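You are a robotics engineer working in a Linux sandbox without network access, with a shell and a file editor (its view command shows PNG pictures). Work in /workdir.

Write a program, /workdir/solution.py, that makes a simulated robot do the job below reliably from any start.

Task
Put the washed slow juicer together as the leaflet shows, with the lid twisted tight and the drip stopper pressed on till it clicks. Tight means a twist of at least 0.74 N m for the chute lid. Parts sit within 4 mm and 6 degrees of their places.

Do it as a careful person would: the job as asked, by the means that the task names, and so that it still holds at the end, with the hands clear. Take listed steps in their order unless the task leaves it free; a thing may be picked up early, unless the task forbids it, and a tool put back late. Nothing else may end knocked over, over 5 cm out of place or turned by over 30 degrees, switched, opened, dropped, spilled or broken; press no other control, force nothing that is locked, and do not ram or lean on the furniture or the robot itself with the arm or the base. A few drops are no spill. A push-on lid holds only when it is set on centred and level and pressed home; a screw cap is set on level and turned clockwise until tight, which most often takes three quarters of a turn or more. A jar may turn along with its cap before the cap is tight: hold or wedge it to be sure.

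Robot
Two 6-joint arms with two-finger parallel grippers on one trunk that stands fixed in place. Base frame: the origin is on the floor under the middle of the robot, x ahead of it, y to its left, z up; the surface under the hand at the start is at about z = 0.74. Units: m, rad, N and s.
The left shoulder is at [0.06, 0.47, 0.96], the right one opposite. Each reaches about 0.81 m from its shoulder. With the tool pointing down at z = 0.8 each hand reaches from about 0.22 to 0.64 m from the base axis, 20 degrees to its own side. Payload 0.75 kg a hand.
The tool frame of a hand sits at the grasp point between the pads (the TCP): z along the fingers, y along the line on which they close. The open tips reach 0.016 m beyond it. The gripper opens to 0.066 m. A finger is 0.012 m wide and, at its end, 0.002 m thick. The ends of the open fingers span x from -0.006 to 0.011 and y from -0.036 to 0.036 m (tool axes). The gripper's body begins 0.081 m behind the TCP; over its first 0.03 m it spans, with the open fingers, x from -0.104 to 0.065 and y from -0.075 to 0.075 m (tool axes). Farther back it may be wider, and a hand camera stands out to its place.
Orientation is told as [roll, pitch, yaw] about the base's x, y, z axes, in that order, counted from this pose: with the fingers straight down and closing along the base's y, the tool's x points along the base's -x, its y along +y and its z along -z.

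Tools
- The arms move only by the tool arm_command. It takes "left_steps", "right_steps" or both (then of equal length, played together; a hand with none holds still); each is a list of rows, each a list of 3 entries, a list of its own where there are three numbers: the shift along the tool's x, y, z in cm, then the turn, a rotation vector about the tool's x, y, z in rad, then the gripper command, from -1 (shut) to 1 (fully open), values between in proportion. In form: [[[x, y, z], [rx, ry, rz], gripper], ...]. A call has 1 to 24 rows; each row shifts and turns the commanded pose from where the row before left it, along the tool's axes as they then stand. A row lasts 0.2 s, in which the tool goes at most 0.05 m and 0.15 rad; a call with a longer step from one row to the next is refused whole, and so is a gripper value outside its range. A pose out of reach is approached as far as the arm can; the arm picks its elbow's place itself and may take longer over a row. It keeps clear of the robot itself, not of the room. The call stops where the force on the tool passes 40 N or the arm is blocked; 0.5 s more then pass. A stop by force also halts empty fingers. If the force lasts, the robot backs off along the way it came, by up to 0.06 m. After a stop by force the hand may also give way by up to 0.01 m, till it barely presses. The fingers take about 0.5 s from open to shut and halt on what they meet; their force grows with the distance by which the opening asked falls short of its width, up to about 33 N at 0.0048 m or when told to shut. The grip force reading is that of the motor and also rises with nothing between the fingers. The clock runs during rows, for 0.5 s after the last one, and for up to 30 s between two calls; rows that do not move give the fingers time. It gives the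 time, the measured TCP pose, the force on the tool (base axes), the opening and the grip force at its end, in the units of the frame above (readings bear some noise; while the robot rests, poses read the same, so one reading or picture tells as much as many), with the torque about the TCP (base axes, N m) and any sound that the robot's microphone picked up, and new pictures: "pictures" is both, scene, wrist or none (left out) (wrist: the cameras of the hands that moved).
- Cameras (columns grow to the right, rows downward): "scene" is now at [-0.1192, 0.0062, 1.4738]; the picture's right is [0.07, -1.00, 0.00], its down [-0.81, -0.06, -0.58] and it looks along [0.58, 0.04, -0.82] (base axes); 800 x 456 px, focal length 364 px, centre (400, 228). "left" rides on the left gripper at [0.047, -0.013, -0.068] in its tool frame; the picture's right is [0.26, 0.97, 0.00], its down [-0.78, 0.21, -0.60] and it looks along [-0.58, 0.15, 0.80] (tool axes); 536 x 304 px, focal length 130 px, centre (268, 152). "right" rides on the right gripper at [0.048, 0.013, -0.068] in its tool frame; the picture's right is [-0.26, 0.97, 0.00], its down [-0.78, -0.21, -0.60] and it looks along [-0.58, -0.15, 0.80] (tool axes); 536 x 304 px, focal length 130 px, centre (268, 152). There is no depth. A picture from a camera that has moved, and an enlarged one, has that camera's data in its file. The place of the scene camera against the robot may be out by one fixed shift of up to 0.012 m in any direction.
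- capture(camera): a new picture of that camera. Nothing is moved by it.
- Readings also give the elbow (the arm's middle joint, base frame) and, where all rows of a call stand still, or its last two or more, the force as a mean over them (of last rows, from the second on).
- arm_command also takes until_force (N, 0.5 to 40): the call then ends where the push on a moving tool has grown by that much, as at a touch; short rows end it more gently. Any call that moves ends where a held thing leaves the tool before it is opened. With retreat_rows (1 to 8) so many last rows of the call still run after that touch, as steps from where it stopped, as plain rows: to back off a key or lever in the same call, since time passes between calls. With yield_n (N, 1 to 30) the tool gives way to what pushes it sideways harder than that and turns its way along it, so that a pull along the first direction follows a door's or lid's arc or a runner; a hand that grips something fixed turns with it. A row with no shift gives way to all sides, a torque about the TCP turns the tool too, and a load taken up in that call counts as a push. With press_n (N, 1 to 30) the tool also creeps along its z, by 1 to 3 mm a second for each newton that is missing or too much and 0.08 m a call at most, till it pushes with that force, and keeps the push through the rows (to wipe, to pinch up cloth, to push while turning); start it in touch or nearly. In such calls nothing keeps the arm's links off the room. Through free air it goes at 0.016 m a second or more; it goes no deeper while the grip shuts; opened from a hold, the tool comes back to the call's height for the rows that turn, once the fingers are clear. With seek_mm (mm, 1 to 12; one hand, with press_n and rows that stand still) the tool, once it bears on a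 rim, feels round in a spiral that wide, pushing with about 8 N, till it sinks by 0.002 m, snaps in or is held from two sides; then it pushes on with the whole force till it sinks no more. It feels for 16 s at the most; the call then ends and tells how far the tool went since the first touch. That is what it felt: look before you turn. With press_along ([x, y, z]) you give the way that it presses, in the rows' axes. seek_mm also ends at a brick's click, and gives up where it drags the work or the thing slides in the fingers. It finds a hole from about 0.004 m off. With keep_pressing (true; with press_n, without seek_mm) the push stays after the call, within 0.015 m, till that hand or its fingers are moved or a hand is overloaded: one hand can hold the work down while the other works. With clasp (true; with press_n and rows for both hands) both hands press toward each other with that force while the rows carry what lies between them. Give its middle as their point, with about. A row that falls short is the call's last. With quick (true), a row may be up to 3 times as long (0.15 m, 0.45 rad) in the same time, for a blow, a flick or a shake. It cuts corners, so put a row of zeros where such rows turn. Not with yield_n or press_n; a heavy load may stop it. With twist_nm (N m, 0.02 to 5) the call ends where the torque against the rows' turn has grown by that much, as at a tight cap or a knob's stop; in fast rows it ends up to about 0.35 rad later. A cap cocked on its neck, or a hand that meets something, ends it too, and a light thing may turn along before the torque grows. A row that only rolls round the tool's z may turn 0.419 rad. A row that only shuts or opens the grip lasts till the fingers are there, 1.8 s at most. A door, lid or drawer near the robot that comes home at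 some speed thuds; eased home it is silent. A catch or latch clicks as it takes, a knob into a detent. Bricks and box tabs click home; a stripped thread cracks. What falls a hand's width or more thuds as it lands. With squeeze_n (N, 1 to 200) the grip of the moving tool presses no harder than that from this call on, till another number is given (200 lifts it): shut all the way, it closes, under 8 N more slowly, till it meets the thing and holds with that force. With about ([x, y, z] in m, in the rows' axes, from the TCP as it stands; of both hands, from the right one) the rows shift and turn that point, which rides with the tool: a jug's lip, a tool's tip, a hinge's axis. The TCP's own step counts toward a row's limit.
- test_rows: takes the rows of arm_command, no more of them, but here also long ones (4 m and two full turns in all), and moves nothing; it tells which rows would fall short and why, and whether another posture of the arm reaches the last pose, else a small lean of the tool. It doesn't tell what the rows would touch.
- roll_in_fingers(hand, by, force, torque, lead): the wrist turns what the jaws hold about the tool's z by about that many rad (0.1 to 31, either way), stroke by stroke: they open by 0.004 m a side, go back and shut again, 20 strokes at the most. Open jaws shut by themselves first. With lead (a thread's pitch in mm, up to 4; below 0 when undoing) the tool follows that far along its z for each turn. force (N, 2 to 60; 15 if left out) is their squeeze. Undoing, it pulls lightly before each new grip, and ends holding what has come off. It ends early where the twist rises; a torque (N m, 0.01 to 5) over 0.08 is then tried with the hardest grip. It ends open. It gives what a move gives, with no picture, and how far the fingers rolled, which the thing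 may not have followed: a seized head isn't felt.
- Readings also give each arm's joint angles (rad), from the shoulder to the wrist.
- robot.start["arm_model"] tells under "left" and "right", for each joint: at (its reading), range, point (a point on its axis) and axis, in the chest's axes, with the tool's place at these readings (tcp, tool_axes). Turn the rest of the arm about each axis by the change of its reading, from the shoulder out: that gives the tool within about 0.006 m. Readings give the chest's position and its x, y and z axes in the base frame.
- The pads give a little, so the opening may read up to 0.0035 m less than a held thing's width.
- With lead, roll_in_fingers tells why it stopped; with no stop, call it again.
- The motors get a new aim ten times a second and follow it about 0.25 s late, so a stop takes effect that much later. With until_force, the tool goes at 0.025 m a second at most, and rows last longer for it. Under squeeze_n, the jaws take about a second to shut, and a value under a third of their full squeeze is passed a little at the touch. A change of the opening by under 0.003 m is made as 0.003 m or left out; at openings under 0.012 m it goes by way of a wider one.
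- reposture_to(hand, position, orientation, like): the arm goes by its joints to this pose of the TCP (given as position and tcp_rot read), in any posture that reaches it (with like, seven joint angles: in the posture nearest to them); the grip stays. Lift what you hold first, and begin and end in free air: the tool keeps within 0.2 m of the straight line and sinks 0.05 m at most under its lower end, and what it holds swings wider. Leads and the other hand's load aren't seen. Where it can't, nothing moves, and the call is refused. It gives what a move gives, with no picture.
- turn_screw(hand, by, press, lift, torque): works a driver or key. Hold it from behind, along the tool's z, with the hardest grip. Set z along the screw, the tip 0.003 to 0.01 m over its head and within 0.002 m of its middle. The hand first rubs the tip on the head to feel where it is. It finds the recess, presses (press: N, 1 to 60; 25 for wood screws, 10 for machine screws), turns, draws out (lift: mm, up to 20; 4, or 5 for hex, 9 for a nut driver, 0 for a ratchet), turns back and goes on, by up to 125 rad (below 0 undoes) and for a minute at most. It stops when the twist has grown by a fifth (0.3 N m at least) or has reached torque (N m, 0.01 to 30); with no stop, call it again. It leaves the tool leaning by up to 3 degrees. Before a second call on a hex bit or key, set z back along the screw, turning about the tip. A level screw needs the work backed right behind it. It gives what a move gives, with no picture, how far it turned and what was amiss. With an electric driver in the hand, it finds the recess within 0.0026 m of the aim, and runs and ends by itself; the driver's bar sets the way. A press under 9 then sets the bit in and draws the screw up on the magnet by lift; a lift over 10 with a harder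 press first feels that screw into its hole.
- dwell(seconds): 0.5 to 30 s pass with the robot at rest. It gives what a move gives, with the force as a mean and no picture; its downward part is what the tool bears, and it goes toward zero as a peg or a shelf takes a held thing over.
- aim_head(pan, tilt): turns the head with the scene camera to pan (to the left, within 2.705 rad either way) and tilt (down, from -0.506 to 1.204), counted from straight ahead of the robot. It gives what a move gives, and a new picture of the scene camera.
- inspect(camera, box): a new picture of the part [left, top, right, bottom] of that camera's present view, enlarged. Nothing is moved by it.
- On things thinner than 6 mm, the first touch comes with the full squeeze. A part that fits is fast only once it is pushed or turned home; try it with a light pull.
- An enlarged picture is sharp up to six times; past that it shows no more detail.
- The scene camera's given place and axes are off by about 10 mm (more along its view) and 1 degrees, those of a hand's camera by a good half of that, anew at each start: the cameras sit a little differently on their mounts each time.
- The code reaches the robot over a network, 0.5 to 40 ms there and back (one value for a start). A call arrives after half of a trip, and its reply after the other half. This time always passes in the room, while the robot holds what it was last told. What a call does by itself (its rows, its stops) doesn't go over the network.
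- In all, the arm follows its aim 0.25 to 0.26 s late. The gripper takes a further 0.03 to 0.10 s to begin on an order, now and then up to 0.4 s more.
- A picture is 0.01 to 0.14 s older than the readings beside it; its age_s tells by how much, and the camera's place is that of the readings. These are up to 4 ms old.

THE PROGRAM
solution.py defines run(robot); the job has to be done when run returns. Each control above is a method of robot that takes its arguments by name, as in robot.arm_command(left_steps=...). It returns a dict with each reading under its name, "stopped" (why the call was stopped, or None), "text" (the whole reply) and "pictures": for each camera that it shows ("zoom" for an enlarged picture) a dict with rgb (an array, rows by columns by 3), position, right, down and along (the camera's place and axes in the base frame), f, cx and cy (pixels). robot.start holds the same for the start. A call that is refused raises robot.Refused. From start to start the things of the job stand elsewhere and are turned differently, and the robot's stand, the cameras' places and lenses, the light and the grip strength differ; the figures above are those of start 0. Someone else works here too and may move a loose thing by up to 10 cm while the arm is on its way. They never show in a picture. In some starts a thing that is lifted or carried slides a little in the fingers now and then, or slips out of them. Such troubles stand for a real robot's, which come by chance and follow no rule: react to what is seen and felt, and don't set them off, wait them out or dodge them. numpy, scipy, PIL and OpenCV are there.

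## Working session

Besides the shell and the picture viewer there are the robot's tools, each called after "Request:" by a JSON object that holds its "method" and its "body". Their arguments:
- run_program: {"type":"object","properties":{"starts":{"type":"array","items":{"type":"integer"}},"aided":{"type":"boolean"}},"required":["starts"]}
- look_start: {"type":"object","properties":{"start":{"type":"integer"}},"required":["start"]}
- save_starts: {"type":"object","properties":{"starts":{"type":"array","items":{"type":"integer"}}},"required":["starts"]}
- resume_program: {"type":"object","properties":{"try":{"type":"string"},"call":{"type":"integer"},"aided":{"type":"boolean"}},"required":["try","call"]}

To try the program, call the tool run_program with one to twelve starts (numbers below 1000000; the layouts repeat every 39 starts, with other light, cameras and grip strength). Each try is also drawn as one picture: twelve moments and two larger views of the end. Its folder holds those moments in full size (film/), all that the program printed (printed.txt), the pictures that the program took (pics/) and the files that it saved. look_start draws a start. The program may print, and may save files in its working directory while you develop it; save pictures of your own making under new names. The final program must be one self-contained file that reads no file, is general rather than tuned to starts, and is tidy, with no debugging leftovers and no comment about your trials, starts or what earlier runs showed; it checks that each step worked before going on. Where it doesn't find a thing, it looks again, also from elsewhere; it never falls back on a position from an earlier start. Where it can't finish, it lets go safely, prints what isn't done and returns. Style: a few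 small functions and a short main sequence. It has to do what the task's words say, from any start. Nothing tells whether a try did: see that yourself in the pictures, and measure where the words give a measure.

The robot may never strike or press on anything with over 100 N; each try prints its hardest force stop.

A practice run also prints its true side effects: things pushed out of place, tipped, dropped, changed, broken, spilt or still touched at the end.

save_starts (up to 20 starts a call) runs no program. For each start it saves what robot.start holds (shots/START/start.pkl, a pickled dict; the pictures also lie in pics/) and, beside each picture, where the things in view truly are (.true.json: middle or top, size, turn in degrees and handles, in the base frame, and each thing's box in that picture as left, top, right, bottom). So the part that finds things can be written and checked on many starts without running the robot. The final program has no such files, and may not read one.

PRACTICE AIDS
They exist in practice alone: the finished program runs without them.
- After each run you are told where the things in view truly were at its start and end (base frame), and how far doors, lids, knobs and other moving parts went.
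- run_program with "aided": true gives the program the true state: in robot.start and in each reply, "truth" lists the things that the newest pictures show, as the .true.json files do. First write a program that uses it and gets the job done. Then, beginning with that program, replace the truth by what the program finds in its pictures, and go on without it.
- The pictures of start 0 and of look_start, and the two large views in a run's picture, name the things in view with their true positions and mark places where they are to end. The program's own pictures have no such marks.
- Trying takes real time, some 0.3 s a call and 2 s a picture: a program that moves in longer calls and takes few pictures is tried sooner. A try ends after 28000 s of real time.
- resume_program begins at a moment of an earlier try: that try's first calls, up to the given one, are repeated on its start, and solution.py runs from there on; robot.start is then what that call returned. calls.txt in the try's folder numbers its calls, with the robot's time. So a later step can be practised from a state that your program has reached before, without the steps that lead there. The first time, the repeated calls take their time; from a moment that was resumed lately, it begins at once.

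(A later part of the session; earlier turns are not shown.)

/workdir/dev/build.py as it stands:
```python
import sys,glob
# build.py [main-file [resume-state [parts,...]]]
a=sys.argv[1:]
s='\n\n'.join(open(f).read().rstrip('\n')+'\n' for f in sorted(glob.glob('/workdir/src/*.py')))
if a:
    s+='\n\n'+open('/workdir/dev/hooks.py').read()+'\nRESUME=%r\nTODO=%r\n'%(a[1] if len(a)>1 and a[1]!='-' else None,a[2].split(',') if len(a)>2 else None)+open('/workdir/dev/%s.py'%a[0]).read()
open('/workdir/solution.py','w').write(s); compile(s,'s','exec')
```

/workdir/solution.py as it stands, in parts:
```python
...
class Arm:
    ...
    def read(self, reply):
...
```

```bash
cd /workdir && cat src/_head.py src/a_geom.py src/b_shape.py src/d_parts.py src/e_arm.py
```

```text
"""Put the slow juicer together in the order of its leaflet.

Every part is known by its shape. Shapes are fitted to the edges in the pictures of the head camera and of
the hand cameras, which tells where the parts are, where the hands truly are, and how a part sits in the
fingers. Grasps are leant outward, since the juicer stands beyond the reach of a hand that points down.
"""
import collections
import contextlib
import copy
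import functools
import itertools
import math

import cv2
import numpy as np
from scipy.linalg import block_diag
from scipy.spatial import ConvexHull, cKDTree
from scipy.spatial.transform import Rotation

cv2.setNumThreads(1)
RANDOM = np.random.default_rng(0)
# ---------------------------------------------------------------- geometry

MM = 1e-3
DEG = np.pi / 180
X, Y, Z = range(3)
UP = np.array([0.0, 0.0, 1.0])
TABLE = 0.74


def turn(vector):
    return cv2.Rodrigues(np.asarray(vector, float))[0]


def turn_vector(R):
    return Rotation.from_matrix(R).as_rotvec()


def spin(axis, angle):
    """Poses turned about x, y or z by one angle or by many."""
    T = np.tile(np.eye(4), np.shape(angle) + (1, 1))
    i, j = (axis + 1) % 3, (axis + 2) % 3
    T[..., i, i] = T[..., j, j] = np.cos(angle)
    T[..., j, i], T[..., i, j] = np.sin(angle), -np.sin(angle)
    return T


def pose(p=(0, 0, 0), R=np.eye(3)):
    T = np.eye(4)
    T[:3, :3], T[:3, 3] = R, p
    return T


def inv(T):
    return pose(-T[:3, :3].T @ T[:3, 3], T[:3, :3].T)


def apply(T, points):
    return np.asarray(points) @ T[:3, :3].T + T[:3, 3]


def twist(d):
    return pose(d[:3], turn(d[3:]))


def untwist(T):
    return np.r_[T[:3, 3], turn_vector(T[:3, :3])]


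def shifted(T, by):
    return pose(by) @ T


def unit(v):
    return v / (np.linalg.norm(v, axis=-1, keepdims=True) + 1e-12)


def wrap(a):
    return (a + np.pi) % (2 * np.pi) - np.pi


def yaw_of(T):
    return math.atan2(T[1, 0] - T[0, 1], T[0, 0] + T[1, 1])


def lean_of(T):
    return math.acos(np.clip(T[2, 2], -1, 1))


def between(A, B, share):
    return pose(A[:3, 3] + share * (B - A)[:3, 3], A[:3, :3] @ turn(share * untwist(inv(A) @ B)[3:]))


def spread(mm, degrees):
    """The covariance of a pose, from its spreads along and about the three axes."""
    return np.diag(np.r_[np.ones(3) * mm * MM, np.ones(3) * degrees * DEG] ** 2 + 1e-14)


class Frame:
    """A pose relative to a parent frame; it may carry a shape."""

    def __init__(self, local=np.eye(4), parent=None, shape=(), name=""):
        self.local, self.parent, self.shape, self.name = local.copy(), parent, shape, name

    @property
    def T(self):
        return self.parent.T @ self.local if self.parent else self.local

    @property
    def p(self):
        return self.T[:3, 3]

    def chain(self):
        return [self] + (self.parent.chain() if self.parent else [])

    def attach(self, parent):
        self.local, self.parent = (inv(parent.T) @ self.T if parent else self.T), parent
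# ---------------------------------------------------------------- shapes

class Lathe:
    """A turned surface. Profile in mm as r, z; a third entry marks a corner that shows only in outline."""

    def __init__(self, profile, at=(0, 0), shown=True, clear=False):
        self.rz = np.array([v[:2] for v in profile], float) * MM
        self.sharp = [len(v) == 2 for v in profile]
        self.at, self.shown, self.clear = np.r_[at, 0] * MM, shown, clear

    @functools.cache
    def surface(self, spacing):
        stops = [np.linspace(a, b, 1 + int(np.linalg.norm(b - a) / spacing), endpoint=False)
                 for a, b in zip(self.rz, self.rz[1:])]
        return np.concatenate([ring(r, z, spacing) for r, z in np.concatenate(stops + [self.rz[-1:]])]) + self.at

    def edges(self, eye, spacing):
        """Points and tangents of the rims and of the outlines as seen from eye."""
        eye = eye - self.at
        points, tangents = [], []
        if not self.shown:
            return points, tangents
        slopes = np.diff(self.rz, axis=0)
        for k, (r, z) in enumerate(self.rz):
            rim = ring(r, z, spacing)
            if r and not self.sharp[k]:
                outward = (rim[:, :2] @ eye[:2]) / r - r
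                facing = [dz * outward > dr * (eye[2] - z) for dr, dz in slopes[max(k - 1, 0):k + 1]]
                rim = rim[facing[0] != facing[-1]]
            if r:
                points.append(rim), tangents.append(unit(np.cross(UP, rim)))
        for (r0, z0), (r1, z1) in zip(self.rz, self.rz[1:]):
            if abs(z1 - z0) < 2 * spacing:
                continue
            cosine = (r0 + (r1 - r0) * (eye[2] - z0) / (z1 - z0)) / (math.hypot(*eye[:2]) + 1e-9)
            if abs(cosine) < 1:
                for a in math.atan2(eye[1], eye[0]) + np.array([1, -1]) * math.acos(cosine):
                    p, t = line_points(*apply(spin(Z, a), [(r0, 0, z0), (r1, 0, z1)]), spacing)
                    points.append(p), tangents.append(t)
        return [p + self.at for p in points], tangents

    def hides(self, eye, points):
        """Which points lie behind this surface."""
        if self.clear:
            return np.zeros(len(points), bool)
        x = (points - self.at)[:, None]
        d = unit(eye - points)[:, None]
        (r0, z0), (dr, dz) = self.rz[:-1].T, np.diff(self.rz, axis=0).T
        k0, k1 = r0 * dz + dr * (x[..., 2] - z0), dr * d[..., 2]
        a = dz ** 2 * (d[..., :2] ** 2).sum(-1) - k1 ** 2
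        b = dz ** 2 * (d * x)[..., :2].sum(-1) - k0 * k1
        square = b * b - a * (dz ** 2 * (x[..., :2] ** 2).sum(-1) - k0 ** 2)
        hidden = np.zeros(len(points), bool)
        for sign in (1, -1):
            t = (-b + sign * np.sqrt(np.maximum(square, 0))) / (a + 1e-30)
            hit = x + t[..., None] * d
            r, z = np.hypot(hit[..., 0], hit[..., 1]) - r0, hit[..., 2] - z0
            s = (r * dr + z * dz) / (dr * dr + dz * dz)
            on = np.hypot(r - s * dr, z - s * dz) < 0.02 * MM
            hidden |= (on & (s >= 0) & (s <= 1) & (t > 0.8 * MM)).any(1)
        return hidden


class Block:
    """A convex body: its corners in mm, grown all round by a radius. Only its outline counts as an edge."""

    def __init__(self, corners, radius=0, shown=True, clear=False):
        self.corners, self.radius = np.array(corners, float) * MM, radius * MM
        self.shown, self.clear = shown, clear
        hull = ConvexHull(self.corners)
        self.planes, self.faces = hull.equations, self.corners[hull.simplices]
        self.sides = np.unique(self.planes.round(6), axis=0)
        self.middle = (self.corners.min(0) + self.corners.max(0)) / 2
        self.size = np.linalg.norm(self.corners - self.middle, axis=1).max()
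        self.seams = np.array([(a, b, *np.delete(hull.simplices[a], k))
                               for a, row in enumerate(hull.neighbors) for k, b in enumerate(row) if a < b])

    @functools.cache
    def surface(self, spacing):
        points = []
        for (a, b, c), plane in zip(self.faces, self.planes):
            n = 1 + int(max(np.linalg.norm([b - a, c - b, a - c], axis=1)) / spacing)
            i, j = np.tril_indices(n + 1)
            points.append(a + np.outer(i / n, b - a) + np.outer(j / n, c - b) + self.radius * plane[:3])
        points = np.concatenate(points)
        return points[np.unique(np.rint(points / spacing), axis=0, return_index=True)[1]]

    def distance(self, points):
        return (self.sides[:, :3] @ points.T + self.sides[:, 3:]).max(0) - self.radius

    def edges(self, eye, spacing):
        facing = self.planes @ np.r_[eye, 1] > 0
        points, tangents = [], []
        for a, b, i, j in self.seams if self.shown else ():
            if facing[a] != facing[b] and np.linalg.norm(self.corners[i] - self.corners[j]) > spacing:
                p, t = line_points(self.corners[i], self.corners[j], spacing)
                out = unit(np.cross(t[0], p[0] - eye))
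                points.append(p + out * self.radius * np.sign(out @ (p[0] - self.corners.mean(0))))
                tangents.append(t)
        return points, tangents

    def hides(self, eye, points):
        if self.clear:
            return np.zeros(len(points), bool)
        out = points @ self.planes[:, :3].T + self.planes[:, 3] + 0.3 * MM - 0.7 * self.radius
        rate = (eye - points) @ self.planes[:, :3].T + 1e-12
        t = -out / rate
        return np.where(rate < 0, t, 0).max(1).clip(0) < np.where(rate > 0, t, 1).min(1).clip(None, 1)


class Squashed:
    """A hollow rubber piece as it looks between fingers that close along a direction."""

    def __init__(self, piece, across):
        self.piece, self.surface = piece, piece.surface
        self.stretch = np.eye(3) - 0.095 * np.outer(across, across)
        self.back = np.linalg.inv(self.stretch)

    def edges(self, eye, spacing):
        points, tangents = self.piece.edges(eye @ self.back, spacing)
        return [p @ self.stretch for p in points], [unit(t @ self.stretch) for t in tangents]

    def hides(self, eye, points):
        return self.piece.hides(eye @ self.back, points @ self.back)


def ring(r, z, spacing):
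    a = np.linspace(0, 2 * np.pi, max(12, int(2 * np.pi * r / spacing)), endpoint=False)
    return np.c_[r * np.cos(a), r * np.sin(a), np.full(len(a), z)]


def line_points(a, b, spacing):
    n = max(2, int(np.linalg.norm(b - a) / spacing))
    return a + np.outer((np.arange(n) + 0.5) / n, b - a), np.tile(unit(b - a), (n, 1))


def box(x, y, z):
    return [(a, b, c) for a in x for b in y for c in z]


def spoke(angle, corners):
    """Corners given along x, turned to point at this many degrees."""
    return apply(spin(Z, angle * DEG), corners)


def mirrored(corners):
    return [(s * x, y, z) for x, y, z in corners for s in (1, -1)]
# ---------------------------------------------------------------- the juicer and the robot, in mm

JUICE, PULP = np.array([-70, -87.2]), np.array([70, -87.2])  # seats of the cups on the base
PEG = spoke(-129, (95, 0, 0))[:2]  # takes the stopper, on the drum's juice spout

SHAPES = {
    "base": [
        Lathe([(72, 12, 0), (72.2, 50, 0), (63.6, 121.5), (63.1, 127.3), (56.9, 127.3), (54.7, 120.3),
               (6.5, 120.3), (6.5, 155, 0), (4.1, 158), (0, 158)]),
        Block(mirrored([(x, y, z) for z in (2.5, 9.7) for x, y in
                        ((93, -123), (104, -119), (107.3, -107), (107.3, -49.6), (70.5, 54.5), (40, 77))]), 2.5),
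        Block(mirrored([(x, y, z) for y in (64.2, 77.3) for x, z in ((6.8, 30), (6.8, 172), (2.9, 182))])),
        *(Lathe([(34, 12.2), (34, 18.2), (31.4, 18.2), (32.5, 12.2)], at) for at in (JUICE, PULP))],
    "drum": [
        Lathe([(8.4, 0, 0), (54.1, 0), (60.1, 78.3), (56.7, 78.3), (50.6, 4.2), (8.4, 4.2)], clear=True),
        Block(spoke(-129, box((56, 109), (-8.7, 8.7), (10.2, 18.5))), 2.5),
        Block(spoke(-51, box((56, 109), (-12.3, 12.3), (10.2, 20))), 2.5),
        Lathe([(5.6, 21), (5.6, 31, 0), (4.7, 32.7), (0, 32.7)], PEG),
        Block(box((-12, 12), (58, 76), (12, 58)), shown=False, clear=True)],
    "pot": [Lathe([(0, 0), (29, 0), (29, 83.6), (26, 83.6), (26, 4, 0), (0, 4)])],
    "beaker": [Lathe([(0, 0), (29, 0), (29, 84.5), (26, 84.5), (26, 3.8), (0, 3.8)], clear=True)],
    "sieve": [Lathe([(0, 0), (21, 0), (23.4, 3, 0), (23.4, 14, 0), (28.9, 14), (28.9, 26), (25.9, 26), (25.9, 17),
                     (20.9, 17), (20.8, 3.7), (0, 3.7)])],
    "seal": [Lathe([(7.7, 2), (9.7, 0, 0), (15, 0), (15, 8.9, 0), (14, 10, 0), (7.7, 10), (7.7, 2, 0)])],
    "stopper": [Lathe([(0, 0), (11, 0), (10.85, 16.1, 0), (9.8, 17.7, 0), (9, 18, 0), (0, 18)])],
    "cage": [Lathe([(50, 54), (54, 54), (54, 66), (50, 66), (50, 54, 0)]),
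             Lathe([(45.3, 0), (49, 0), (49, 6), (45.3, 6), (45.3, 0, 0)]),
             Lathe([(47.2, 6, 0), (52, 54, 0)], clear=True, shown=False)],
    "basket": [Lathe([(19.8, 0), (43, 0), (44.2, 9.3), (47.9, 55.6), (48.8, 67.4), (45.4, 67.4), (44.6, 55.6),
                      (41, 9.3), (40.3, 3.5), (19.8, 3.5), (19.8, 0, 0)])],
    "auger": [Lathe([(0, 52), (29.7, 52), (8.9, 52), (8.9, 73.8), (6.9, 76), (0, 76)]),
              Lathe([(0, 0), (30, 0), (36, 10), (28, 49), (0, 49)], clear=True, shown=False)],
    "lid": [Lathe([(22.2, 12, 0), (61.5, 12, 0), (61.5, 0, 0), (64.8, 0), (64.8, 14.8), (25.4, 16), (25.5, 75),
                   (22.2, 75), (22.2, 12, 0)])],
    "hopper": [Lathe([(17.1, 0), (20, 0, 0), (21, 14, 0), (28, 14, 0), (52, 34), (52, 46), (48.8, 46), (48.8, 35.5),
                      (28, 16, 0), (17.1, 15), (17.1, 0, 0)])],
    "pusher": [Lathe([(0, 0), (14.8, 0), (14.8, 50, 0), (24, 50), (24, 54), (12.9, 54), (14.9, 87.8), (12, 92),
                      (0, 92)])],
}

COLOURS = {  # in the order of the search, large parts first
    "base": (200, 180, 152), "lid": (55, 50, 47), "basket": (82, 70, 53), "hopper": (210, 192, 163),
    "drum": (100, 93, 87), "cage": (123, 108, 98), "pot": (56, 42, 33), "auger": (103, 73, 54), "pusher": (63, 57, 54),
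    "sieve": (175, 110, 66), "beaker": (162, 138, 115), "seal": (190, 80, 58), "stopper": (98, 148, 82)}

FINGER_TIP = [(x, y, 16) for x in (-1, 8.9) for y in (0, 1.7)] + [(x, y, -30) for x in (-17.5, 18) for y in (4.5, 22)]
FINGER_ROOT = [(x, y, z) for x, z, ys in ((-17, -29, (5, 21)), (17.5, -29, (5, 21)), (32, -45, (7, 29)),
                                          (33, -56, (7, 32)), (27, -82, (7, 34)), (-27, -82, (7, 34)),
                                          (-28, -60, (7, 32))) for y in ys]


def fingertips(opening):
    return np.array(box((0, 0.009), (-opening / 2, opening / 2), (0.016,)))


def finger_shape(side):
    return [Block(np.array(FINGER_TIP) * [1, side, 1]), Block(np.array(FINGER_ROOT) * [1, side, 1], shown=False)]


def hand_shape(side):
    """Rail, wrist and the housing on the back of the hand, then the small camera."""
    return [Block(box(*spans), shown=False) for spans in (
        ((-32, 32), (-75, 75), (-110, -81)), ((-27, 27), (-27, 27), (-220, -110)),
        ((-110, -27), (-23, 23), (-145, -95)), ((38, 65), (-27 * side, -2 * side), (-88, -64)))]


LINK_SHAPES = ([Block(box((-35, 35), (-35, 35), (0, 10)) + box((-35, 100), (-45, 45), (260, 340)), shown=False)],
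               [Block(box((-40, 40), (-40, 40), (-30, 320)), shown=False)])
TRUNK = [Block(box((-100, 170), (-600, 600), (740, 830)), shown=False),
         *(Lathe([(115, 830), (115, 860), (80, 870), (80, 1010), (0, 1010)], (60, y), shown=False) for y in (470, -470))]
# ---------------------------------------------------------------- the arms

ELBOW, FOREARM, HAND = np.array([0.05955, 0, 0.3]), 0.3, 0.1998
REACH = 0.597  # of the wrist from the shoulder
LOWEST = np.array([-2.9, -1.7, 0.1, -2.95, 0.25, -2.95])  # joint angles that plans keep within
HIGHEST = np.array([2.9, 1.17, 2.75, 2.95, 2.1, 2.95])
SLACK = np.array([5.2, 11, 7.5, 1.5, 1.5, 3.5]) * 1e-3  # how far friction holds each joint behind its aim
MISREAD = np.r_[np.array([1, 0.8, 1.2, 1.6, 2.2, 2.2]) * DEG, 0.01, 0.01, 0.004]  # joints, then the shoulder's place
WANDER = np.array([0.15, 0.25, 0.3, 0.5, 0.5, 0.5]) * DEG  # the share of it that changes with the posture
STIFFNESS = np.array([170, 210, 205, 30, 82, 18])  # of the joints, in N m a radian
DOWN = np.diag([-1.0, 1, -1, 1])
OPEN = 66 * MM


class Trouble(Exception):
    """A step did not go as planned."""


class Stopped(Trouble):
    """The robot ended a move early."""


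class Arm:
    """One arm. Its joints read a little wrong; by how much is learnt from what the cameras see."""

    def __init__(self, robot, name, side):
        self.robot, self.name, self.side = robot, name, side
        self.shoulder = np.array([0.06, 0.47 * side, 0.96])
        self.error = np.zeros(15)
        self.doubt = np.diag(np.r_[WANDER, MISREAD] ** 2)
        self.upper, self.fore = (Frame(shape=shape) for shape in LINK_SHAPES)
        self.hand = Frame(shape=hand_shape(side))
        self.fingers = [Frame(parent=self.hand, shape=finger_shape(s)) for s in (1, -1)]
        self.bodies = [self.upper, self.fore, self.hand, *self.fingers]
        self.lead, self.opening, self.q, self.held, self.hold = np.zeros(6), OPEN, None, None, None
        self.heard = ""
        self.read(robot.start)
        self.camera = Frame(inv(self.reading) @ camera_pose(robot.start["pictures"][name]), self.hand)

    def links(self, q, error=None):
        """Poses of upper arm, forearm and tool at these joint readings."""
        error = self.error if error is None else error
        q = np.moveaxis(q + error[:6] + error[6:12], -1, 0)
        upper = pose(self.shoulder + error[12:]) @ spin(Z, q[0]) @ spin(Y, q[1])
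        fore = upper @ pose(ELBOW) @ spin(Y, q[2])
        return upper, fore, fore @ pose(FOREARM * UP) @ spin(Z, q[3]) @ spin(Y, q[4]) @ spin(Z, q[5]) @ pose(HAND * UP)

    def wrist(self, T):
        return T[..., :3, 3] - HAND * T[..., :3, 2] - self.shoulder - self.error[12:]

    def joints(self, T, error=None):
        """Joint readings that put the tool at these poses, or as near as it gets."""
        error = self.error if error is None else error
        x, y, z = np.moveaxis(self.wrist(T) + self.error[12:] - error[12:], -1, 0)
        upper, crook = np.linalg.norm(ELBOW), math.atan2(ELBOW[0], ELBOW[2])
        bend = np.arccos(np.clip((x * x + y * y + z * z - upper ** 2 - FOREARM ** 2) / (2 * upper * FOREARM), -1, 1))
        pitch = np.arctan2(np.hypot(x, y), z) - np.arctan2(FOREARM * np.sin(bend), upper + FOREARM * np.cos(bend))
        M = spin(Y, -pitch - bend) @ spin(Z, -np.arctan2(y, x)) @ T
        q = [np.arctan2(y, x), pitch - crook, bend + crook, np.arctan2(M[..., 1, 2], M[..., 0, 2]),
             np.arccos(np.clip(M[..., 2, 2], -1, 1)), np.arctan2(M[..., 2, 1], -M[..., 2, 0])]
        return np.stack(q, -1) - error[:6] - error[6:12]

    def strain(self, T):
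        """How awkward these tool poses are; infinite where the arm cannot take them."""
        q, spare = self.joints(T), REACH - np.linalg.norm(self.wrist(T), axis=-1)
        margin = np.minimum(q - LOWEST, HIGHEST - q).min(-1)
        cost = 3 * np.maximum(1 - spare / 0.02, 0) ** 2 + 3 * np.maximum(1 - margin / 0.25, 0) ** 2
        return np.where((spare > 0) & (margin > 0), cost + 0.15 * (q[..., [3, 5]] ** 2).sum(-1), np.inf)

    def read(self, reply):
        rotation = Rotation.from_euler("xyz", reply[self.name + "_tcp_rot"]).as_matrix()
        self.reading = pose(reply[self.name + "_position"], rotation) @ DOWN
        self.width, self.reply = reply[self.name + "_grip_width"], reply
        self.heard += reply["text"].partition("heard:")[2]
        q = self.joints(self.reading, np.zeros(15))
        keep = 1 if self.q is None else math.exp(-np.linalg.norm(q - self.q) / 1.5)
        fade = np.r_[np.full(6, keep), np.ones(9)]
        self.q, self.error = q, self.error * fade
        self.doubt = self.doubt * np.outer(fade, fade) + np.diag(np.r_[(1 - keep ** 2) * WANDER ** 2, np.zeros(9)])
        self.pose_bodies()

    def pose_bodies(self):
        self.upper.local, self.fore.local, self.hand.local = self.links(self.q)
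        for finger, side in zip(self.fingers, (1, -1)):
            finger.local = pose((0, side * self.width / 2, 0))

    def sensitivity(self):
        """How the tool's pose, in its own axes, depends on each of the errors."""
        back = inv(self.links(self.q)[2])
        return np.array([untwist(back @ self.links(self.q, self.error + d)[2]) for d in np.eye(15) * 1e-4]).T * 1e4

    def hand_doubt(self):
        H = self.sensitivity()
        return H @ self.doubt @ H.T + spread(0.4, 0.15)

    def learn(self, doubt_left):
        """The hand's frame has been fitted to pictures: take that into the errors."""
        H, before = self.sensitivity(), self.hand_doubt()
        seen = self.hand.local
        gain = self.doubt @ H.T @ np.linalg.inv(before)
        self.error = self.error + gain @ untwist(inv(self.links(self.q)[2]) @ seen)
        self.doubt = self.doubt - gain @ (before - doubt_left) @ gain.T
        self.error[:6] += wrap(self.joints(seen) - self.q)
        self.pose_bodies()

    def command(self, aims, **options):
        """Send the rows that lead from each aim (joint readings) to the next."""
        grip = float(np.clip(2 * self.opening / OPEN - 1, -1, 1))
        poses, rows = self.links(np.array(aims), np.zeros(15))[2], []
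        for A, B in zip(poses, poses[1:]):
            count = 1 + int((np.linalg.norm(untwist(inv(A) @ B).reshape(2, 3), axis=1) / [0.049, 0.148]).max())
            for k in range(count):
                step = untwist(inv(between(A, B, k / count)) @ between(A, B, (k + 1) / count)).round(7)
                rows.append([(100 * step[:3]).tolist(), step[3:].tolist(), grip])
        for first in range(0, len(rows), 24):
            self.read(self.robot.arm_command(**{self.name + "_steps": rows[first:first + 24]}, **options))
            if self.reply["stopped"]:
                self.lead = np.zeros(6)
                raise Stopped(f"the {self.name} arm was stopped: {self.reply['stopped']}")
        self.lead = aims[-1] - self.q

    def relax(self):
        self.command([self.q + self.lead, self.q])

    def set_opening(self, opening, **options):
        self.opening = opening
        self.command([self.q + self.lead] * 3, **options)

    def give(self, q):
        """How far beyond these readings the joints are aimed for each newton that the fingertips push down."""
        tips = (self.links(q[..., None, :] + 1e-4 * np.eye(7, 6))[2] @ [0.004, 0, 0.016, 1])[..., 2]
        return (tips[..., 6:] - tips[..., :6]) * 1e4 / STIFFNESS

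    def bear_down(self, q, newtons):
        aim = q + newtons * self.give(q)
        self.command([*np.linspace(self.q + self.lead, aim, 6), aim])

    def follow(self, way, pace=1.0, touching=False, push=0, **options):
        """Move through joint readings, each aim leading its joint by what friction holds it back."""
        way = np.concatenate([[self.q], *(np.linspace(a, b, 2 + int(np.abs(b - a).max() / 0.03))[1:]
                                          for a, b in zip([self.q, *way], way))])
        poses = self.links(way)[2]
        moves = np.array([untwist(inv(A) @ B) for A, B in zip(poses, poses[1:])]).reshape(-1, 2, 3)
        effort = np.c_[np.linalg.norm(moves, axis=2) / [0.042, 0.13], np.abs(np.diff(way, axis=0)) / 0.2].max(1)
        effort = np.r_[0, np.cumsum(effort / pace + 1e-9)]
        calls = math.ceil(effort[-1] / 21)
        count = math.ceil(effort[-1] / calls + min(effort[-1], 2))
        speed = np.minimum(3, np.minimum(np.arange(count, 0, -1), np.arange(count) + 1))
        for call in range(calls):
            marks = (call + np.r_[0, np.cumsum(speed)] / speed.sum()) * effort[-1] / calls
            stops = np.array([np.interp(marks, effort, joint) for joint in way.T]).T
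            leads = SLACK * np.clip(np.diff(stops, axis=0) / 2e-4, -1, 1)
            self.command([self.q + self.lead, *(stops[1:] + leads + push * self.give(stops[1:]))], **options)
            if not touching:
                expected = np.where(np.abs(leads[-1]) == SLACK, leads[-1], self.lead.clip(-SLACK, SLACK))
                self.lead += (expected - self.lead) * min(0.3 + 0.05 * effort[-1] * pace, 0.8)
        if not touching and self.miss(poses[-1]) > 0.025:
            self.relax()
            raise Trouble(f"something holds the {self.name} arm back")

    def weights(self):
        """What counts in a miss of the tool: the foot of a held part, and sideways more than up or down."""
        foot = self.held.local[:3, 3] if self.held else np.zeros(3)
        shift = np.diag([1, 1, 0.6]) @ self.hand.T[:3, :3] @ np.c_[np.eye(3), np.cross(np.eye(3), foot).T]
        return np.r_[shift, 0.04 * np.eye(6)[3:]]

    def miss(self, target):
        return np.linalg.norm(self.weights() @ untwist(inv(self.hand.T) @ target))

    def trim(self, target, within, tries=4, **options):
        """Correct a small miss. The big joints move in jerks, so they are used only where it pays."""
        for _ in range(tries):
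            if self.miss(target) < within:
                break
            J, d = self.weights() @ self.sensitivity()[:, :6], self.weights() @ untwist(inv(self.hand.T) @ target)
            choices = []
            for big in itertools.product((0, 1), repeat=3):
                used = J * [*big, 1, 1, 1]
                step = np.linalg.solve(used.T @ used + 0.012 ** 2 * np.eye(6), used.T @ d)
                step /= max(1, np.abs(step).max() / 0.08)
                choices.append((np.sum((J @ step - d) ** 2) + sum(big) * 0.8 * MM ** 2, step))
            self.follow([self.q + min(choices, key=lambda choice: choice[0])[1]], 0.5, **options)
        return self.miss(target) < within

    def glide(self, *targets, pace=0.5, **options):
        """Move the tool in straight lines through poses."""
        way = self.joints(np.array([between(A, B, share) for A, B in zip((self.hand.T, *targets), targets)
                                    for share in np.linspace(0, 1, 5)[1:]]))
        if np.abs(np.diff([self.q, *way], axis=0)).max() > 0.6:
            raise Trouble(f"the {self.name} arm has no straight way there")
        self.follow(way, pace, **options)
```

```bash
cd /workdir && cat src/c_vision.py src/f_plan.py
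```

```text
# ---------------------------------------------------------------- fitting shapes to pictures

BINS = 12  # edge directions told apart
TRUST = 0.5  # weight of one edge point, since neighbours err together


class View:
    """A picture, the frame of its camera, and for each pixel and direction the nearest edge."""

    def __init__(self, picture, camera, blockers=(), columns=(0, None)):
        self.rgb, self.f = picture["rgb"][:, slice(*columns)].copy(), picture["f"]
        self.centre = np.array([picture["cx"] - columns[0], picture["cy"]]) - 0.5
        self.size = np.array(self.rgb.shape[1::-1])
        self.camera, self.blockers = camera, list(blockers)
        self.find_edges()

    def find_edges(self, within=True):
        image = cv2.GaussianBlur(self.rgb.astype(np.float32), (0, 0), 0.9)
        gx, gy = (cv2.Scharr(image, -1, k, 1 - k, scale=1 / 32) for k in (1, 0))
        xx, yy, xy = (gx * gx).sum(2), (gy * gy).sum(2), (gx * gy).sum(2)
        strength = np.sqrt(np.hypot(xx - yy, 2 * xy) / 3)
        angle = np.arctan2(2 * xy, xx - yy) / 2
        v, u = np.indices(strength.shape, np.float32)
        c, s = np.cos(angle), np.sin(angle)
        ahead, behind = (cv2.remap(strength, u + k * c, v + k * s, cv2.INTER_LINEAR) for k in (1, -1))
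        aside = np.minimum(*(cv2.remap(strength, u + k * c, v + k * s, cv2.INTER_LINEAR) for k in (3, -3)))
        gain = 11 / np.sqrt(image.mean(2) + 12)
        crisp = gain * (strength - aside) / max(1.0, 1.8 * np.percentile((gain * strength)[::3, ::3], 40))
        edge = (strength >= ahead) & (strength > behind) & (crisp > 1) & within
        edge[:2], edge[-2:], edge[:, :2], edge[:, -2:] = False, False, False, False
        offset = (ahead - behind) / (2 * (2 * strength - ahead - behind) + 1e-6)
        self.nearest, self.first = np.zeros((BINS,) + edge.shape, np.uint16), np.zeros(BINS, int)
        found, count = [np.array([[-1e4, -1e4, 0]], np.float32)], 0
        for k in range(BINS):
            mine = edge & (np.abs(wrap(2 * (angle - k * np.pi / BINS))) < 2 * 16 * DEG)
            if mine.any():
                self.nearest[k], self.first[k] = cv2.distanceTransformWithLabels(
                    (~mine).astype(np.uint8), cv2.DIST_L2, 5, labelType=cv2.DIST_LABEL_PIXEL)[1], count
                found.append(np.c_[u[mine] + offset[mine] * c[mine], v[mine] + offset[mine] * s[mine],
                                   np.clip(crisp[mine] / 2.5, 0, 1)])
                count += mine.sum()
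        self.found = np.concatenate(found).astype(np.float32)

    def since(self, earlier, blockers):
        """This view with only those edges that lie where it differs from an earlier one."""
        now, then = (cv2.GaussianBlur(view.rgb.astype(np.float32), (0, 0), 2) for view in (self, earlier))
        changed = np.abs(now - then).max(2) > 7 + 0.06 * then.max(2)
        news = copy.copy(self)
        news.blockers = blockers
        news.find_edges(cv2.dilate(changed.astype(np.uint8), np.ones((5, 5))) > 0)
        return news

    def project(self, points):
        x = apply(inv(self.camera.T), points)
        return self.f * x[..., :2] / np.maximum(x[..., 2:], 1e-3) + self.centre

    def inside(self, uv, margin=3):
        return ((uv > margin) & (uv < self.size - 1 - margin)).all(-1)

    def misses(self, uv, normal):
        """For model points: the way to the nearest like edge along the normal, its distance and strength."""
        k = np.rint(np.arctan2(normal[..., 1], normal[..., 0]) * BINS / np.pi).astype(int) % BINS
        pixel = np.clip(np.rint(uv), 0, self.size - 1).astype(int)
        hit = self.found[self.first[k] + self.nearest[k, pixel[..., 1], pixel[..., 0]]]
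        du, dv = hit[..., 0] - uv[..., 0], hit[..., 1] - uv[..., 1]
        across = du * normal[..., 0] + dv * normal[..., 1]
        along = np.maximum(np.abs(dv * normal[..., 0] - du * normal[..., 1]) - 1.5, 0)
        return across, np.hypot(across, along), hit[..., 2]

    def outline(self, body, others=(), step=5.0, alone=False):
        """The visible edge points of a body in the world, with their tangents."""
        T, eye = body.T, self.camera.p
        spacing = step * max(np.linalg.norm(eye - T[:3, 3]), 0.08) / self.f
        pieces = [piece.edges(apply(inv(T), eye), spacing) for piece in body.shape]
        points, tangents = (np.concatenate([np.zeros((0, 3))] + [p for piece in pieces for p in piece[k]])
                            for k in (0, 1))
        points, tangents = apply(T, points), tangents @ T[:3, :3].T
        keep = self.inside(self.project(points)) & ((points - eye) @ self.camera.T[:3, 2] > 0.02)
        points, tangents = points[keep], tangents[keep]
        for other in [body] if alone else dict.fromkeys([body, *others, *self.blockers]):
            back = inv(other.T)
            for piece in other.shape:
                keep = ~piece.hides(apply(back, eye), apply(back, points))
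                points, tangents = points[keep], tangents[keep]
        return points, tangents

    def normals(self, points, tangents):
        t = unit(self.project(points + 1e-4 * tangents) - self.project(points))
        return np.stack([t[..., 1], -t[..., 0]], -1)

    def meets(self, body, **options):
        """For each visible edge point of a body: the distance to the nearest like edge, and its strength."""
        points, tangents = self.outline(body, **options)
        return self.misses(self.project(points), self.normals(points, tangents))[1:]


class Contour:
    """The edge points of some bodies in one view, and how they move with the free frames."""

    def __init__(self, view, bodies, free):
        uv, normal, motion, self.owner = [], [], [], []
        camera = view.camera.T
        for body in bodies:
            points, tangents = view.outline(body, bodies)
            x = apply(inv(camera), points)
            lens = np.zeros((len(x), 2, 3))
            lens[:, 0, 0] = lens[:, 1, 1] = 1
            lens[:, :, 2] = -x[:, :2] / x[:, 2:]
            lens = lens @ camera[:3, :3].T * (view.f / x[:, 2])[:, None, None]
            columns = []
            for frame in free:
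                sign = (frame in body.chain()) - (frame in view.camera.chain())
                axes = sign * frame.T[:3, :3]
                swing = np.cross(axes.T[None], (points - frame.p)[:, None]).transpose(0, 2, 1)
                columns += [lens @ axes, lens @ swing]
            uv.append(view.project(points)), normal.append(view.normals(points, tangents))
            motion.append(np.concatenate(columns, 2))
            self.owner += [body] * len(points)
        self.view, self.uv, self.normal, self.motion = view, *map(np.concatenate, (uv, normal, motion))

    def misses(self, changes, every=1):
        motion = self.motion[::every]
        moved = (changes @ motion.reshape(-1, motion.shape[2]).T).reshape(len(changes), -1, 2)
        return self.view.misses(self.uv[::every] + moved, self.normal[::every])


def agreement(distance, strength, scale):
    return strength / (1 + (distance / scale) ** 2) ** 2


def descend(contours, changes, prior, offset, scales):
    """Robust Gauss-Newton steps from many starting points at once. Returns the best end and its information."""
    rows = np.concatenate([np.einsum("ni,nik->nk", c.normal, c.motion) for c in contours])
    for scale in scales:
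        across, distance, strength = (np.concatenate(v, 1) for v in zip(*(c.misses(changes) for c in contours)))
        weight = agreement(distance, strength, scale)
        weighted = rows.T[None] * (TRUST * weight / scale ** 2)[:, None]
        information = weighted @ rows + prior
        pull = (weighted @ across[..., None])[..., 0] - (changes + offset) @ prior
        changes = changes + np.linalg.solve(information, pull[..., None])[..., 0]
    score = weight.sum(1) - 1.5 * (((changes + offset) @ prior) * (changes + offset)).sum(1)
    return changes[score.argmax()], information[score.argmax()]


def fit(sights, free, search=True):
    """Move the free frames (frame: covariance along its axes) until the bodies match the pictures.
    sights lists (view, bodies). Returns the share of each body's edges that was found, and the covariance left."""
    covariance = block_diag(*free.values())
    prior = np.linalg.inv(covariance)
    before = {frame: frame.local for frame in free}
    for scales in ([8, 6, 4, 4, 3, 2, 2, 1.5], [3, 2, 2, 1.5, 1.5], [1.5, 1.2, 1.2])[0 if search else 1:]:
        contours = [c for c in (Contour(view, bodies, free) for view, bodies in sights if bodies) if len(c.uv)]
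        count = sum(len(c.uv) for c in contours)
        if count < 12:
            return collections.defaultdict(float), covariance
        offset = np.concatenate([untwist(inv(before[frame]) @ frame.local) for frame in free])
        changes = np.zeros((1, len(prior)))
        if scales[0] > 3:
            tries = RANDOM.normal(size=(3000, len(prior))) @ np.linalg.cholesky(covariance).T
            tries *= RANDOM.uniform(0.3, 1.4, (len(tries), 1))
            score = np.concatenate([sum(agreement(*c.misses(some, 1 + count // 250)[1:], 8).sum(1) for c in contours)
                                    for some in np.split(tries, 10)])
            changes = np.r_[changes, tries[np.argsort(-score)[:30]]]
        best, information = descend(contours, changes, prior, offset, scales)
        for frame, change in zip(free, best.reshape(-1, 6)):
            frame.local = frame.local @ twist(change)
    found = collections.defaultdict(list)
    for c in contours:
        for body, near in zip(c.owner, c.misses(best[None])[1][0] < 1.3):
            found[body].append(near)
    shares = {body: sum(near) / max(len(near), 20) for body, near in found.items()}
    return collections.defaultdict(float, shares), np.linalg.inv(information)


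def camera_pose(picture):
    u, _, v = np.linalg.svd(np.c_[picture["right"], picture["down"], picture["along"]])
    return pose(picture["position"], u @ v)
# ---------------------------------------------------------------- planning grasps and ways

# A grip closes on a width at a height of the part, this far (depth) beyond the TCP and this far (low) towards the
# fingers' lower edge. With a radius it pinches the wall. Soft parts are held gently.
Grip = collections.namedtuple("Grip", "height width depth leans radius slope cost low soft", defaults=[0] * 5)
Hold = collections.namedtuple("Hold", "grip pose away cost")
Plan = collections.namedtuple("Plan", "cost arm hold take put drop")
LOW, HIGH, ANY = range(10, 56, 6), range(30, 76, 5), range(10, 89, 6)
CUP = [Grip(64, 58, 3, ANY), Grip(76, 3, 8, range(5, 36, 6), 27.5, cost=5)]
GRIPS = {
    "pot": CUP,
    "beaker": CUP,
    "sieve": [Grip(22, 58, 11, LOW)],
    "drum": [Grip(67, 3.4, 5, LOW, 57.5, 4.4)],
    "seal": [Grip(6.5, 30, 12.5, range(6, 50, 2), low=2, soft=True)],
    "stopper": [Grip(12, 22, 10.5, ANY, soft=True)],
    "cage": [Grip(61.5, 4, 11, LOW, 52)],
    "basket": [Grip(62.5, 3.4, 11, LOW, 46.7, 4.4)],
    "auger": [Grip(67, 17.8, 8, range(15, 81, 5))],
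    "lid": [Grip(55, 51, 2, HIGH)],
    "hopper": [Grip(41.5, 3.2, 11, HIGH, 50.4)],
    "pusher": [Grip(80, 29, 6, range(30, 91, 5))],
}
FINGERTIPS = [Grip(0, 0, 16, LOW, low=4.5)]
CHUTE_FOOT = [Grip(16 + 5.9 * math.sin(a * DEG) + 11 * math.cos(a * DEG), 51, 5, [a]) for a in range(15, 61, 5)]

# The steps of the leaflet. A part's place is on another part, at a seat. On the way down the hand halts to look and
# correct: so high, so far back, to within so much. Where the fingers don't fit beside it, a part may slide the last bit.
# Flipped, the hand has its camera on top, from where it sees the shaft through the seal.
Place = collections.namedtuple("Place", "on seat halts slide spare flips", defaults=(0, 2.5, (0, 1)))
PLACES = {
    "pot": Place("base", (*PULP, 12.2), [(24, 0, 5), (10, 0, 1.8)]),
    "beaker": Place("base", (*JUICE, 12.2), [(24, 0, 5), (10, 0, 1.8)]),
    "sieve": Place("beaker", (0, 0, 70.5), [(32, 0, 5), (18, 0, 2)]),
    "drum": Place("base", (0, 0, 121.3), [(75, 0, 3), (45, 0, 2), (12, 0, 1.5)]),
    "stopper": Place("drum", (*PEG, 25), [(28, 0, 4), (11.5, 0, 1)]),
    "seal": Place("base", (0, 0, 125.5), [(88, 25, 6), (56, 6, 4), (36, 0, 0.8)], 55, 1.2, [1]),
    "cage": Place("drum", (0, 0, 4.2), [(88, 0, 4), (45, 0, 2)], 28),
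    "basket": Place("drum", (0, 0, 4.2), [(88, 0, 3), (45, 0, 1.8)], 28),
    "auger": Place("base", (0, 0, 134.5), [(78, 0, 4), (46, 0, 2), (29, 0, 1.3)], 20),
    "lid": Place("drum", (0, 0, 67), [(36, 0, 5), (17, 0, 1.3)]),
    "hopper": Place("lid", (0, 0, 62), [(32, 0, 5), (18, 0, 1.3)]),
    "pusher": Place("hopper", (0, 0, -35), [(92, 22, 6), (56, 0, 1.8)], 20),
}
ON_TABLE = Place(None, None, [(30, 0, 15)])
PAD = 3  # the middle of the pads, in mm along the tool's x
STANDOFF = 60 * MM
ROOMY = 25 * MM
ROUND = spin(Z, np.arange(0, 360, 12) * DEG)


class Room:
    """What stands in an arm's way, as a cloud of points. Farther out than edge, nothing is known."""

    def __init__(self, arm, bodies, edge):
        self.arm, self.edge = arm, edge
        self.points = np.concatenate([apply(body.T, piece.surface((3 if body.name in SHAPES else 15) * MM))
                                      for body in bodies for piece in body.shape])
        self.tree = cKDTree(self.points)

    def gap_of(self, block, T, floor=TABLE):
        near = self.points[self.tree.query_ball_point(apply(T, block.middle), block.size + ROOMY)]
        corners = apply(T, block.corners)
        return min(block.distance(apply(inv(T), near)).min(initial=ROOMY),
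                   corners[:, 2].min() - floor, self.edge - corners[:, 0].max())

    def gap(self, T, opening, load=None):
        """The least room round the hand at a tool pose; what is far from the tips counts as larger."""
        arm = self.arm
        gaps = [self.gap_of(block, T) - 5 * MM for block in arm.hand.shape]
        gaps.append(self.gap_of(arm.fore.shape[0], arm.links(arm.joints(T))[1]) - 5 * MM)
        for finger, side in zip(arm.fingers, (1, -1)):
            at = T @ pose((0, side * opening / 2, 0))
            gaps += [self.gap_of(finger.shape[0], at, floor=0), self.gap_of(finger.shape[1], at) - MM]
        if load:
            gaps.append(self.gap_of(hull_of(load.name), T @ load.local))
        return min(gaps)


@functools.cache
def hull_of(name):
    points = np.concatenate([piece.surface(3 * MM) for piece in SHAPES[name]])
    directions = np.concatenate([ring(1, z, 1) for z in (-3, -0.2, 0.2, 3)])
    return Block(points[np.unique((points @ directions.T).argmax(0))] / MM)


def wide(grip):
    """The opening on the way to a part."""
    return min(OPEN, (grip.width + 20) * MM)


def loose(grip):
    """The opening that lets a part go."""
    return min(OPEN, (grip.width + (3 if grip.soft else 8)) * MM)


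def backed_off(T, hold, by=STANDOFF):
    return T @ pose(by * hold.away)


def holds(grips, headings=(0,), flips=(0, 1)):
    """The tool poses that these grips allow, in the part's own frame."""
    for grip in grips:
        for heading, side, lean, flip in itertools.product(headings, (1, -1) if grip.radius else (0,), grip.leans, flips):
            T = (spin(Z, heading * DEG) @ pose((0, side * grip.radius * MM, grip.height * MM))
                 @ spin(X, -side * grip.slope * DEG) @ spin(Y, -lean * DEG) @ DOWN @ spin(Z, flip * np.pi)
                 @ pose((-(PAD + grip.low * (1 - 2 * flip)) * MM, 0, -grip.depth * MM)))
            yield Hold(grip, T, T[2, :3] if grip.radius else -UP, grip.cost + flip / 2 + lean / (15 if grip.radius else 30))


def crowding(gap):
    return 6 * max(1 - gap / 0.015, 0) ** 2 if gap > 2 * MM else np.inf


def taking(room, hold, T):
    if apply(T, fingertips(wide(hold.grip)))[:, 2].min() < TABLE - MM:
        return np.inf, 0
    return crowding(min(room.gap(backed_off(T, hold, by), wide(hold.grip)) for by in (0, 0.02, STANDOFF))), 0


def halted(T, height, back=0, *_):
    """The tool's pose at a halt: so many mm above its end, and so many back towards the wrist."""
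    return T + np.pad((height * UP - back * unit(T[..., :3, 2] * [1, 1, 0]))[..., None] * MM,
                      [(0, 0)] * (T.ndim - 2) + [(0, 1), (3, 0)])


def putting(room, hold, T, place):
    """The cost of setting a part down with the tool at T, and the height in mm from which it must slide home."""
    drop, opening = 0, loose(hold.grip)
    while (gap := room.gap(halted(T, drop), opening)) < place.spare * MM:
        drop += max(1, place.spare - gap / MM)
        if drop > place.slide:
            return np.inf, 0
    gaps = [gap, room.gap(backed_off(halted(T, drop), hold, 0.02), opening)]
    gaps += [room.gap(halted(T, *halt), opening) for halt in place.halts if halt[0] > drop]
    return crowding(min(gaps) + 8 * MM * (place.slide > 0 and min(gaps) > MM)) + drop / 3, drop


def cheapest(poses, strains, judge, most=np.inf):
    best = (np.inf, None, 0)
    for k in np.argsort(strains):
        if strains[k] >= min(best[0] - 0.3, strains.min() + most):
            break
        cost, drop = judge(poses[k])
        if strains[k] + cost < best[0]:
            best = (strains[k] + cost, poses[k], drop)
    return best


def plan_move(rooms, name, here, there, place):
    """The best way to take a part from here to there in one grasp, or None."""
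    turns, headings = (ROUND[:1], range(0, 360, 12)) if name == "drum" else (ROUND, [0])
    grips = GRIPS[name]
    if lean_of(there) > 20 * DEG:
        grips = [grip if grip.radius else grip._replace(leans=range(50, 141, 10)) for grip in grips]
    options = []
    for room, hold in itertools.product(rooms, holds(grips, headings, place.flips)):
        takes, puts, strain = here @ turns @ hold.pose, there @ turns @ hold.pose, room.arm.strain
        at_put = strain(np.array([backed_off(puts, hold), *(halted(puts, *halt) for halt in place.halts)])).max(0)
        at_take = strain(np.array([takes, halted(takes, 40), backed_off(takes, hold)])).max(0)
        options.append((hold.cost + at_take.min() + at_put.min(), room, hold, takes, at_take, puts, at_put))
    best = Plan(np.inf, *[None] * 5)
    for bound, room, hold, takes, at_take, puts, at_put in sorted(options, key=lambda option: option[0]):
        if bound >= best.cost - 0.3:
            break
        put_cost, put, drop = cheapest(puts, at_put, lambda T: putting(room, hold, T, place), best.cost - bound)
        if hold.cost + put_cost + at_take.min() < best.cost:
            take_cost, take, _ = cheapest(takes, at_take, lambda T: taking(room, hold, T))
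            if hold.cost + put_cost + take_cost < best.cost:
                best = Plan(hold.cost + put_cost + take_cost, room.arm, hold, take, put, drop)
    return best if best.arm else None


def plan_touch(rooms, grips, point, sweep=(0,)):
    """The best arm and hold to work at a point, with the tool's poses while it turns there through a sweep."""
    best = Plan(np.inf, *[None] * 5)
    for room, hold in itertools.product(rooms, holds(grips)):
        strokes = pose(point) @ ROUND[:, None] @ spin(Z, np.array(sweep)) @ hold.pose
        strains = room.arm.strain(np.array([strokes, backed_off(strokes, hold, 0.04)])).max((0, 2)) + hold.cost
        strains[np.ptp(room.arm.joints(strokes), axis=1).max(1) > 2.5] = np.inf
        if strains.min() < best.cost:
            opening = wide(hold.grip) if hold.grip.width else 0
            cost, stroke, _ = cheapest(strokes, strains, lambda poses: (
                crowding(min(room.gap(T, opening) for T in poses[::2]) + 2 * MM), 0))
            if cost < best.cost:
                best = Plan(cost, room.arm, hold, stroke, None, 0)
    if not best.arm:
        raise Trouble("neither hand gets there")
    return best


def raised(arm, q, by):
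    """The same tool pose higher up, drawn in as far as the reach asks."""
    T = shifted(arm.links(q)[2], by * UP)
    wrist = arm.wrist(T)
    excess = np.linalg.norm(wrist[:2]) - math.sqrt(max(REACH ** 2 - wrist[2] ** 2, 0.01))
    return arm.joints(shifted(T, -max(excess, 0) * unit(wrist * [1, 1, 0]))).clip(LOWEST, HIGHEST) if by else q


def plan_way(room, goal):
    """Joint readings that lead the hand, and what it holds, clear of everything to a goal."""
    arm = room.arm
    ends = arm.links(np.array([arm.q, goal]))[2]
    opening = max(arm.width, 0 if arm.held else arm.opening)
    at_ends = np.array([room.gap(T, opening, arm.held) for T in ends])

    @functools.cache
    def clear(a, b, care):
        for T in RANDOM.permutation(arm.links(np.linspace(a, b, 3 + int(np.abs(np.subtract(a, b)).sum() / 0.1)))[2]):
            away = np.linalg.norm((ends - T)[:, :3, 3], axis=1)
            if room.gap(T, opening, arm.held) < min(0.018 * care, *(at_ends - 1.5 * MM / care + 0.1 * care * away)):
                return False
        return True

    up, down = ([raised(arm, q, by) for by in (0, 0.03, 0.07, 0.12, 0.2, 0.3)] for q in (arm.q, goal))
    ways = [(up[:a + 1], down[b::-1]) for a, b in sorted(itertools.product(range(6), repeat=2), key=sum)]
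    detours = [(a + [(raised(arm, (a[-1] + b[0]) / 2, 0.1) + RANDOM.normal(0, 0.4, 6)).clip(LOWEST, HIGHEST)], b)
               for a, b in ways * 2]
    for care, tries in ((1, ways), (0.5, ways), (0.5, detours), (0.25, ways + detours)):
        for a, b in tries:
            way = [tuple(q) for q in a + b]
            if all(clear(a, b, care) for a, b in zip(way, way[1:])):
                return np.array(way[1:])
    raise Trouble(f"the {arm.name} arm finds no free way")
```

```bash
cd /workdir && awk 'length>120 {print FILENAME":"FNR": "length}' src/*.py; python3 dev/build.py && python3 - <<'E'
import ast,re,collections
s=open('/workdir/solution.py').read(); t=ast.parse(s)
names=collections.Counter(re.findall(r'[A-Za-z_][A-Za-z_0-9]*',s))
for n in ast.walk(t):
    if isinstance(n,(ast.FunctionDef,ast.ClassDef)) and names[n.name]<2: print('unused',n.name)
    if isinstance(n,ast.Name) and isinstance(n.ctx,ast.Store) and names[n.id]<2: print('unused var',n.id,n.lineno)
for f in ast.walk(t):
    if isinstance(f,ast.FunctionDef):
        used={n.id for n in ast.walk(f) if isinstance(n,ast.Name) and isinstance(n.ctx,ast.Load)}
        for a in f.args.args:
            if a.arg not in used and a.arg!='self': print('unused arg',f.name,a.arg)
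        for n in ast.walk(f):
            if isinstance(n,ast.Name) and isinstance(n.ctx,ast.Store) and n.id not in used and n.id!='_': print('unused local',f.name,n.id)
        if f.end_lineno-f.lineno>24: print('long',f.name,f.end_lineno-f.lineno+1)
E
cat dev/dropset.py | head -60; cat dev/flip22.py | head -40
```

```text
src/d_parts.py:70: 121
src/f_plan.py:28: 121
src/f_plan.py:104: 122
src/f_plan.py:108: 124
src/h_eyes.py:55: 124
src/h_eyes.py:69: 122
src/h_eyes.py:86: 123
src/h_eyes.py:151: 126
src/i_work.py:95: 121
unused run
long fit 28
long find_edges 26
from picsof import *
import types
OFF=dict(drum=(-.002,.0112,0),base=(0,.024,0))
def wide_view(C,n,head,blockers=()):
    while not C[n]["args"].startswith("{'camera': 'scene', 'box': [400.0, 114.0"): n-=1
    h=[picture(C[k]) for k in (n-1,n)]
    return View(dict(h[0],rgb=np.hstack([x['rgb'] for x in h])),head,blockers),n
def cases(starts=(0,3,6,8,10,12,13,15,17,18)):
    for st in starts:
        run='021_start%d'%st; C=calls(run); lines=open(f'/workdir/runs/{run}/log.txt').read().split('\n')
        for name in PLACES:
            f=f'/workdir/runs/{run}/state_drop_{name}.pkl'
            if not os.path.exists(f): continue
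            S=pickle.load(open(f,'rb')); head=Frame(S['head'])
            parts={k:Frame(T,shape=SHAPES[k],name=k) for k,T in S['parts'].items()}
            for k,v in S['parents'].items(): parts[k].attach(parts[v])
            trunk=Frame(shape=TRUNK)
            view,n=wide_view(C,S['n'],head,[trunk,*parts.values()]); before,_=wide_view(C,n-2,head)
            b=parts['base']; off=apply(b.T,-np.array(OFF['base'])); off=np.r_[off[:2]-S['truth']['base']['centre'][:2],0]
            yield types.SimpleNamespace(st=st,name=name,view=view,before=before,parts=parts,truth=S['truth'][name],off=off,last=pickle.load(open(f'/workdir/runs/{run}/last_{name}.pkl','rb')),S=S)
from set22 import *
for c in cases22([int(a) for a in sys.argv[1:]]):
    if c.tilt=='t0' or c.name=='drum': continue
    news=c.view.since(c.before,c.bodies); area=(c.true+[[-.06],[.06]])
    G=sorted([*guesses(news,c.name,area,False,count=2),*guesses(news,c.name,area,True,count=30)],key=lambda p:-explains(news,p)); keep=[]
    for p in G:
        if all(p.T[:3,2]@q.T[:3,2]<.8 for q in keep) and len(keep)<4: keep.append(p)
    out=[]
    for p in keep:
        a=likeness(news,p,2),explains(news,p)/explains(news,keep[0]); sh=fit([(c.close,[p])],{p:loosely(p,*(STANDING if stands(p) else ASKEW))})[0][p]
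        out.append('%.2f,%.2f>%.2f,%.3f d%2.0f t%3.0f y%4.0f'%(*a,sh,explains(c.close,p),1e3*np.linalg.norm(apply(p.T,hull_of(c.name).middle)[:2]-c.true),lean_of(p.T)/DEG,np.arctan2(p.T[1,2],p.T[0,2])/DEG))
    print(c.st,c.name[:4],c.tilt,' | '.join(out),flush=True)
```

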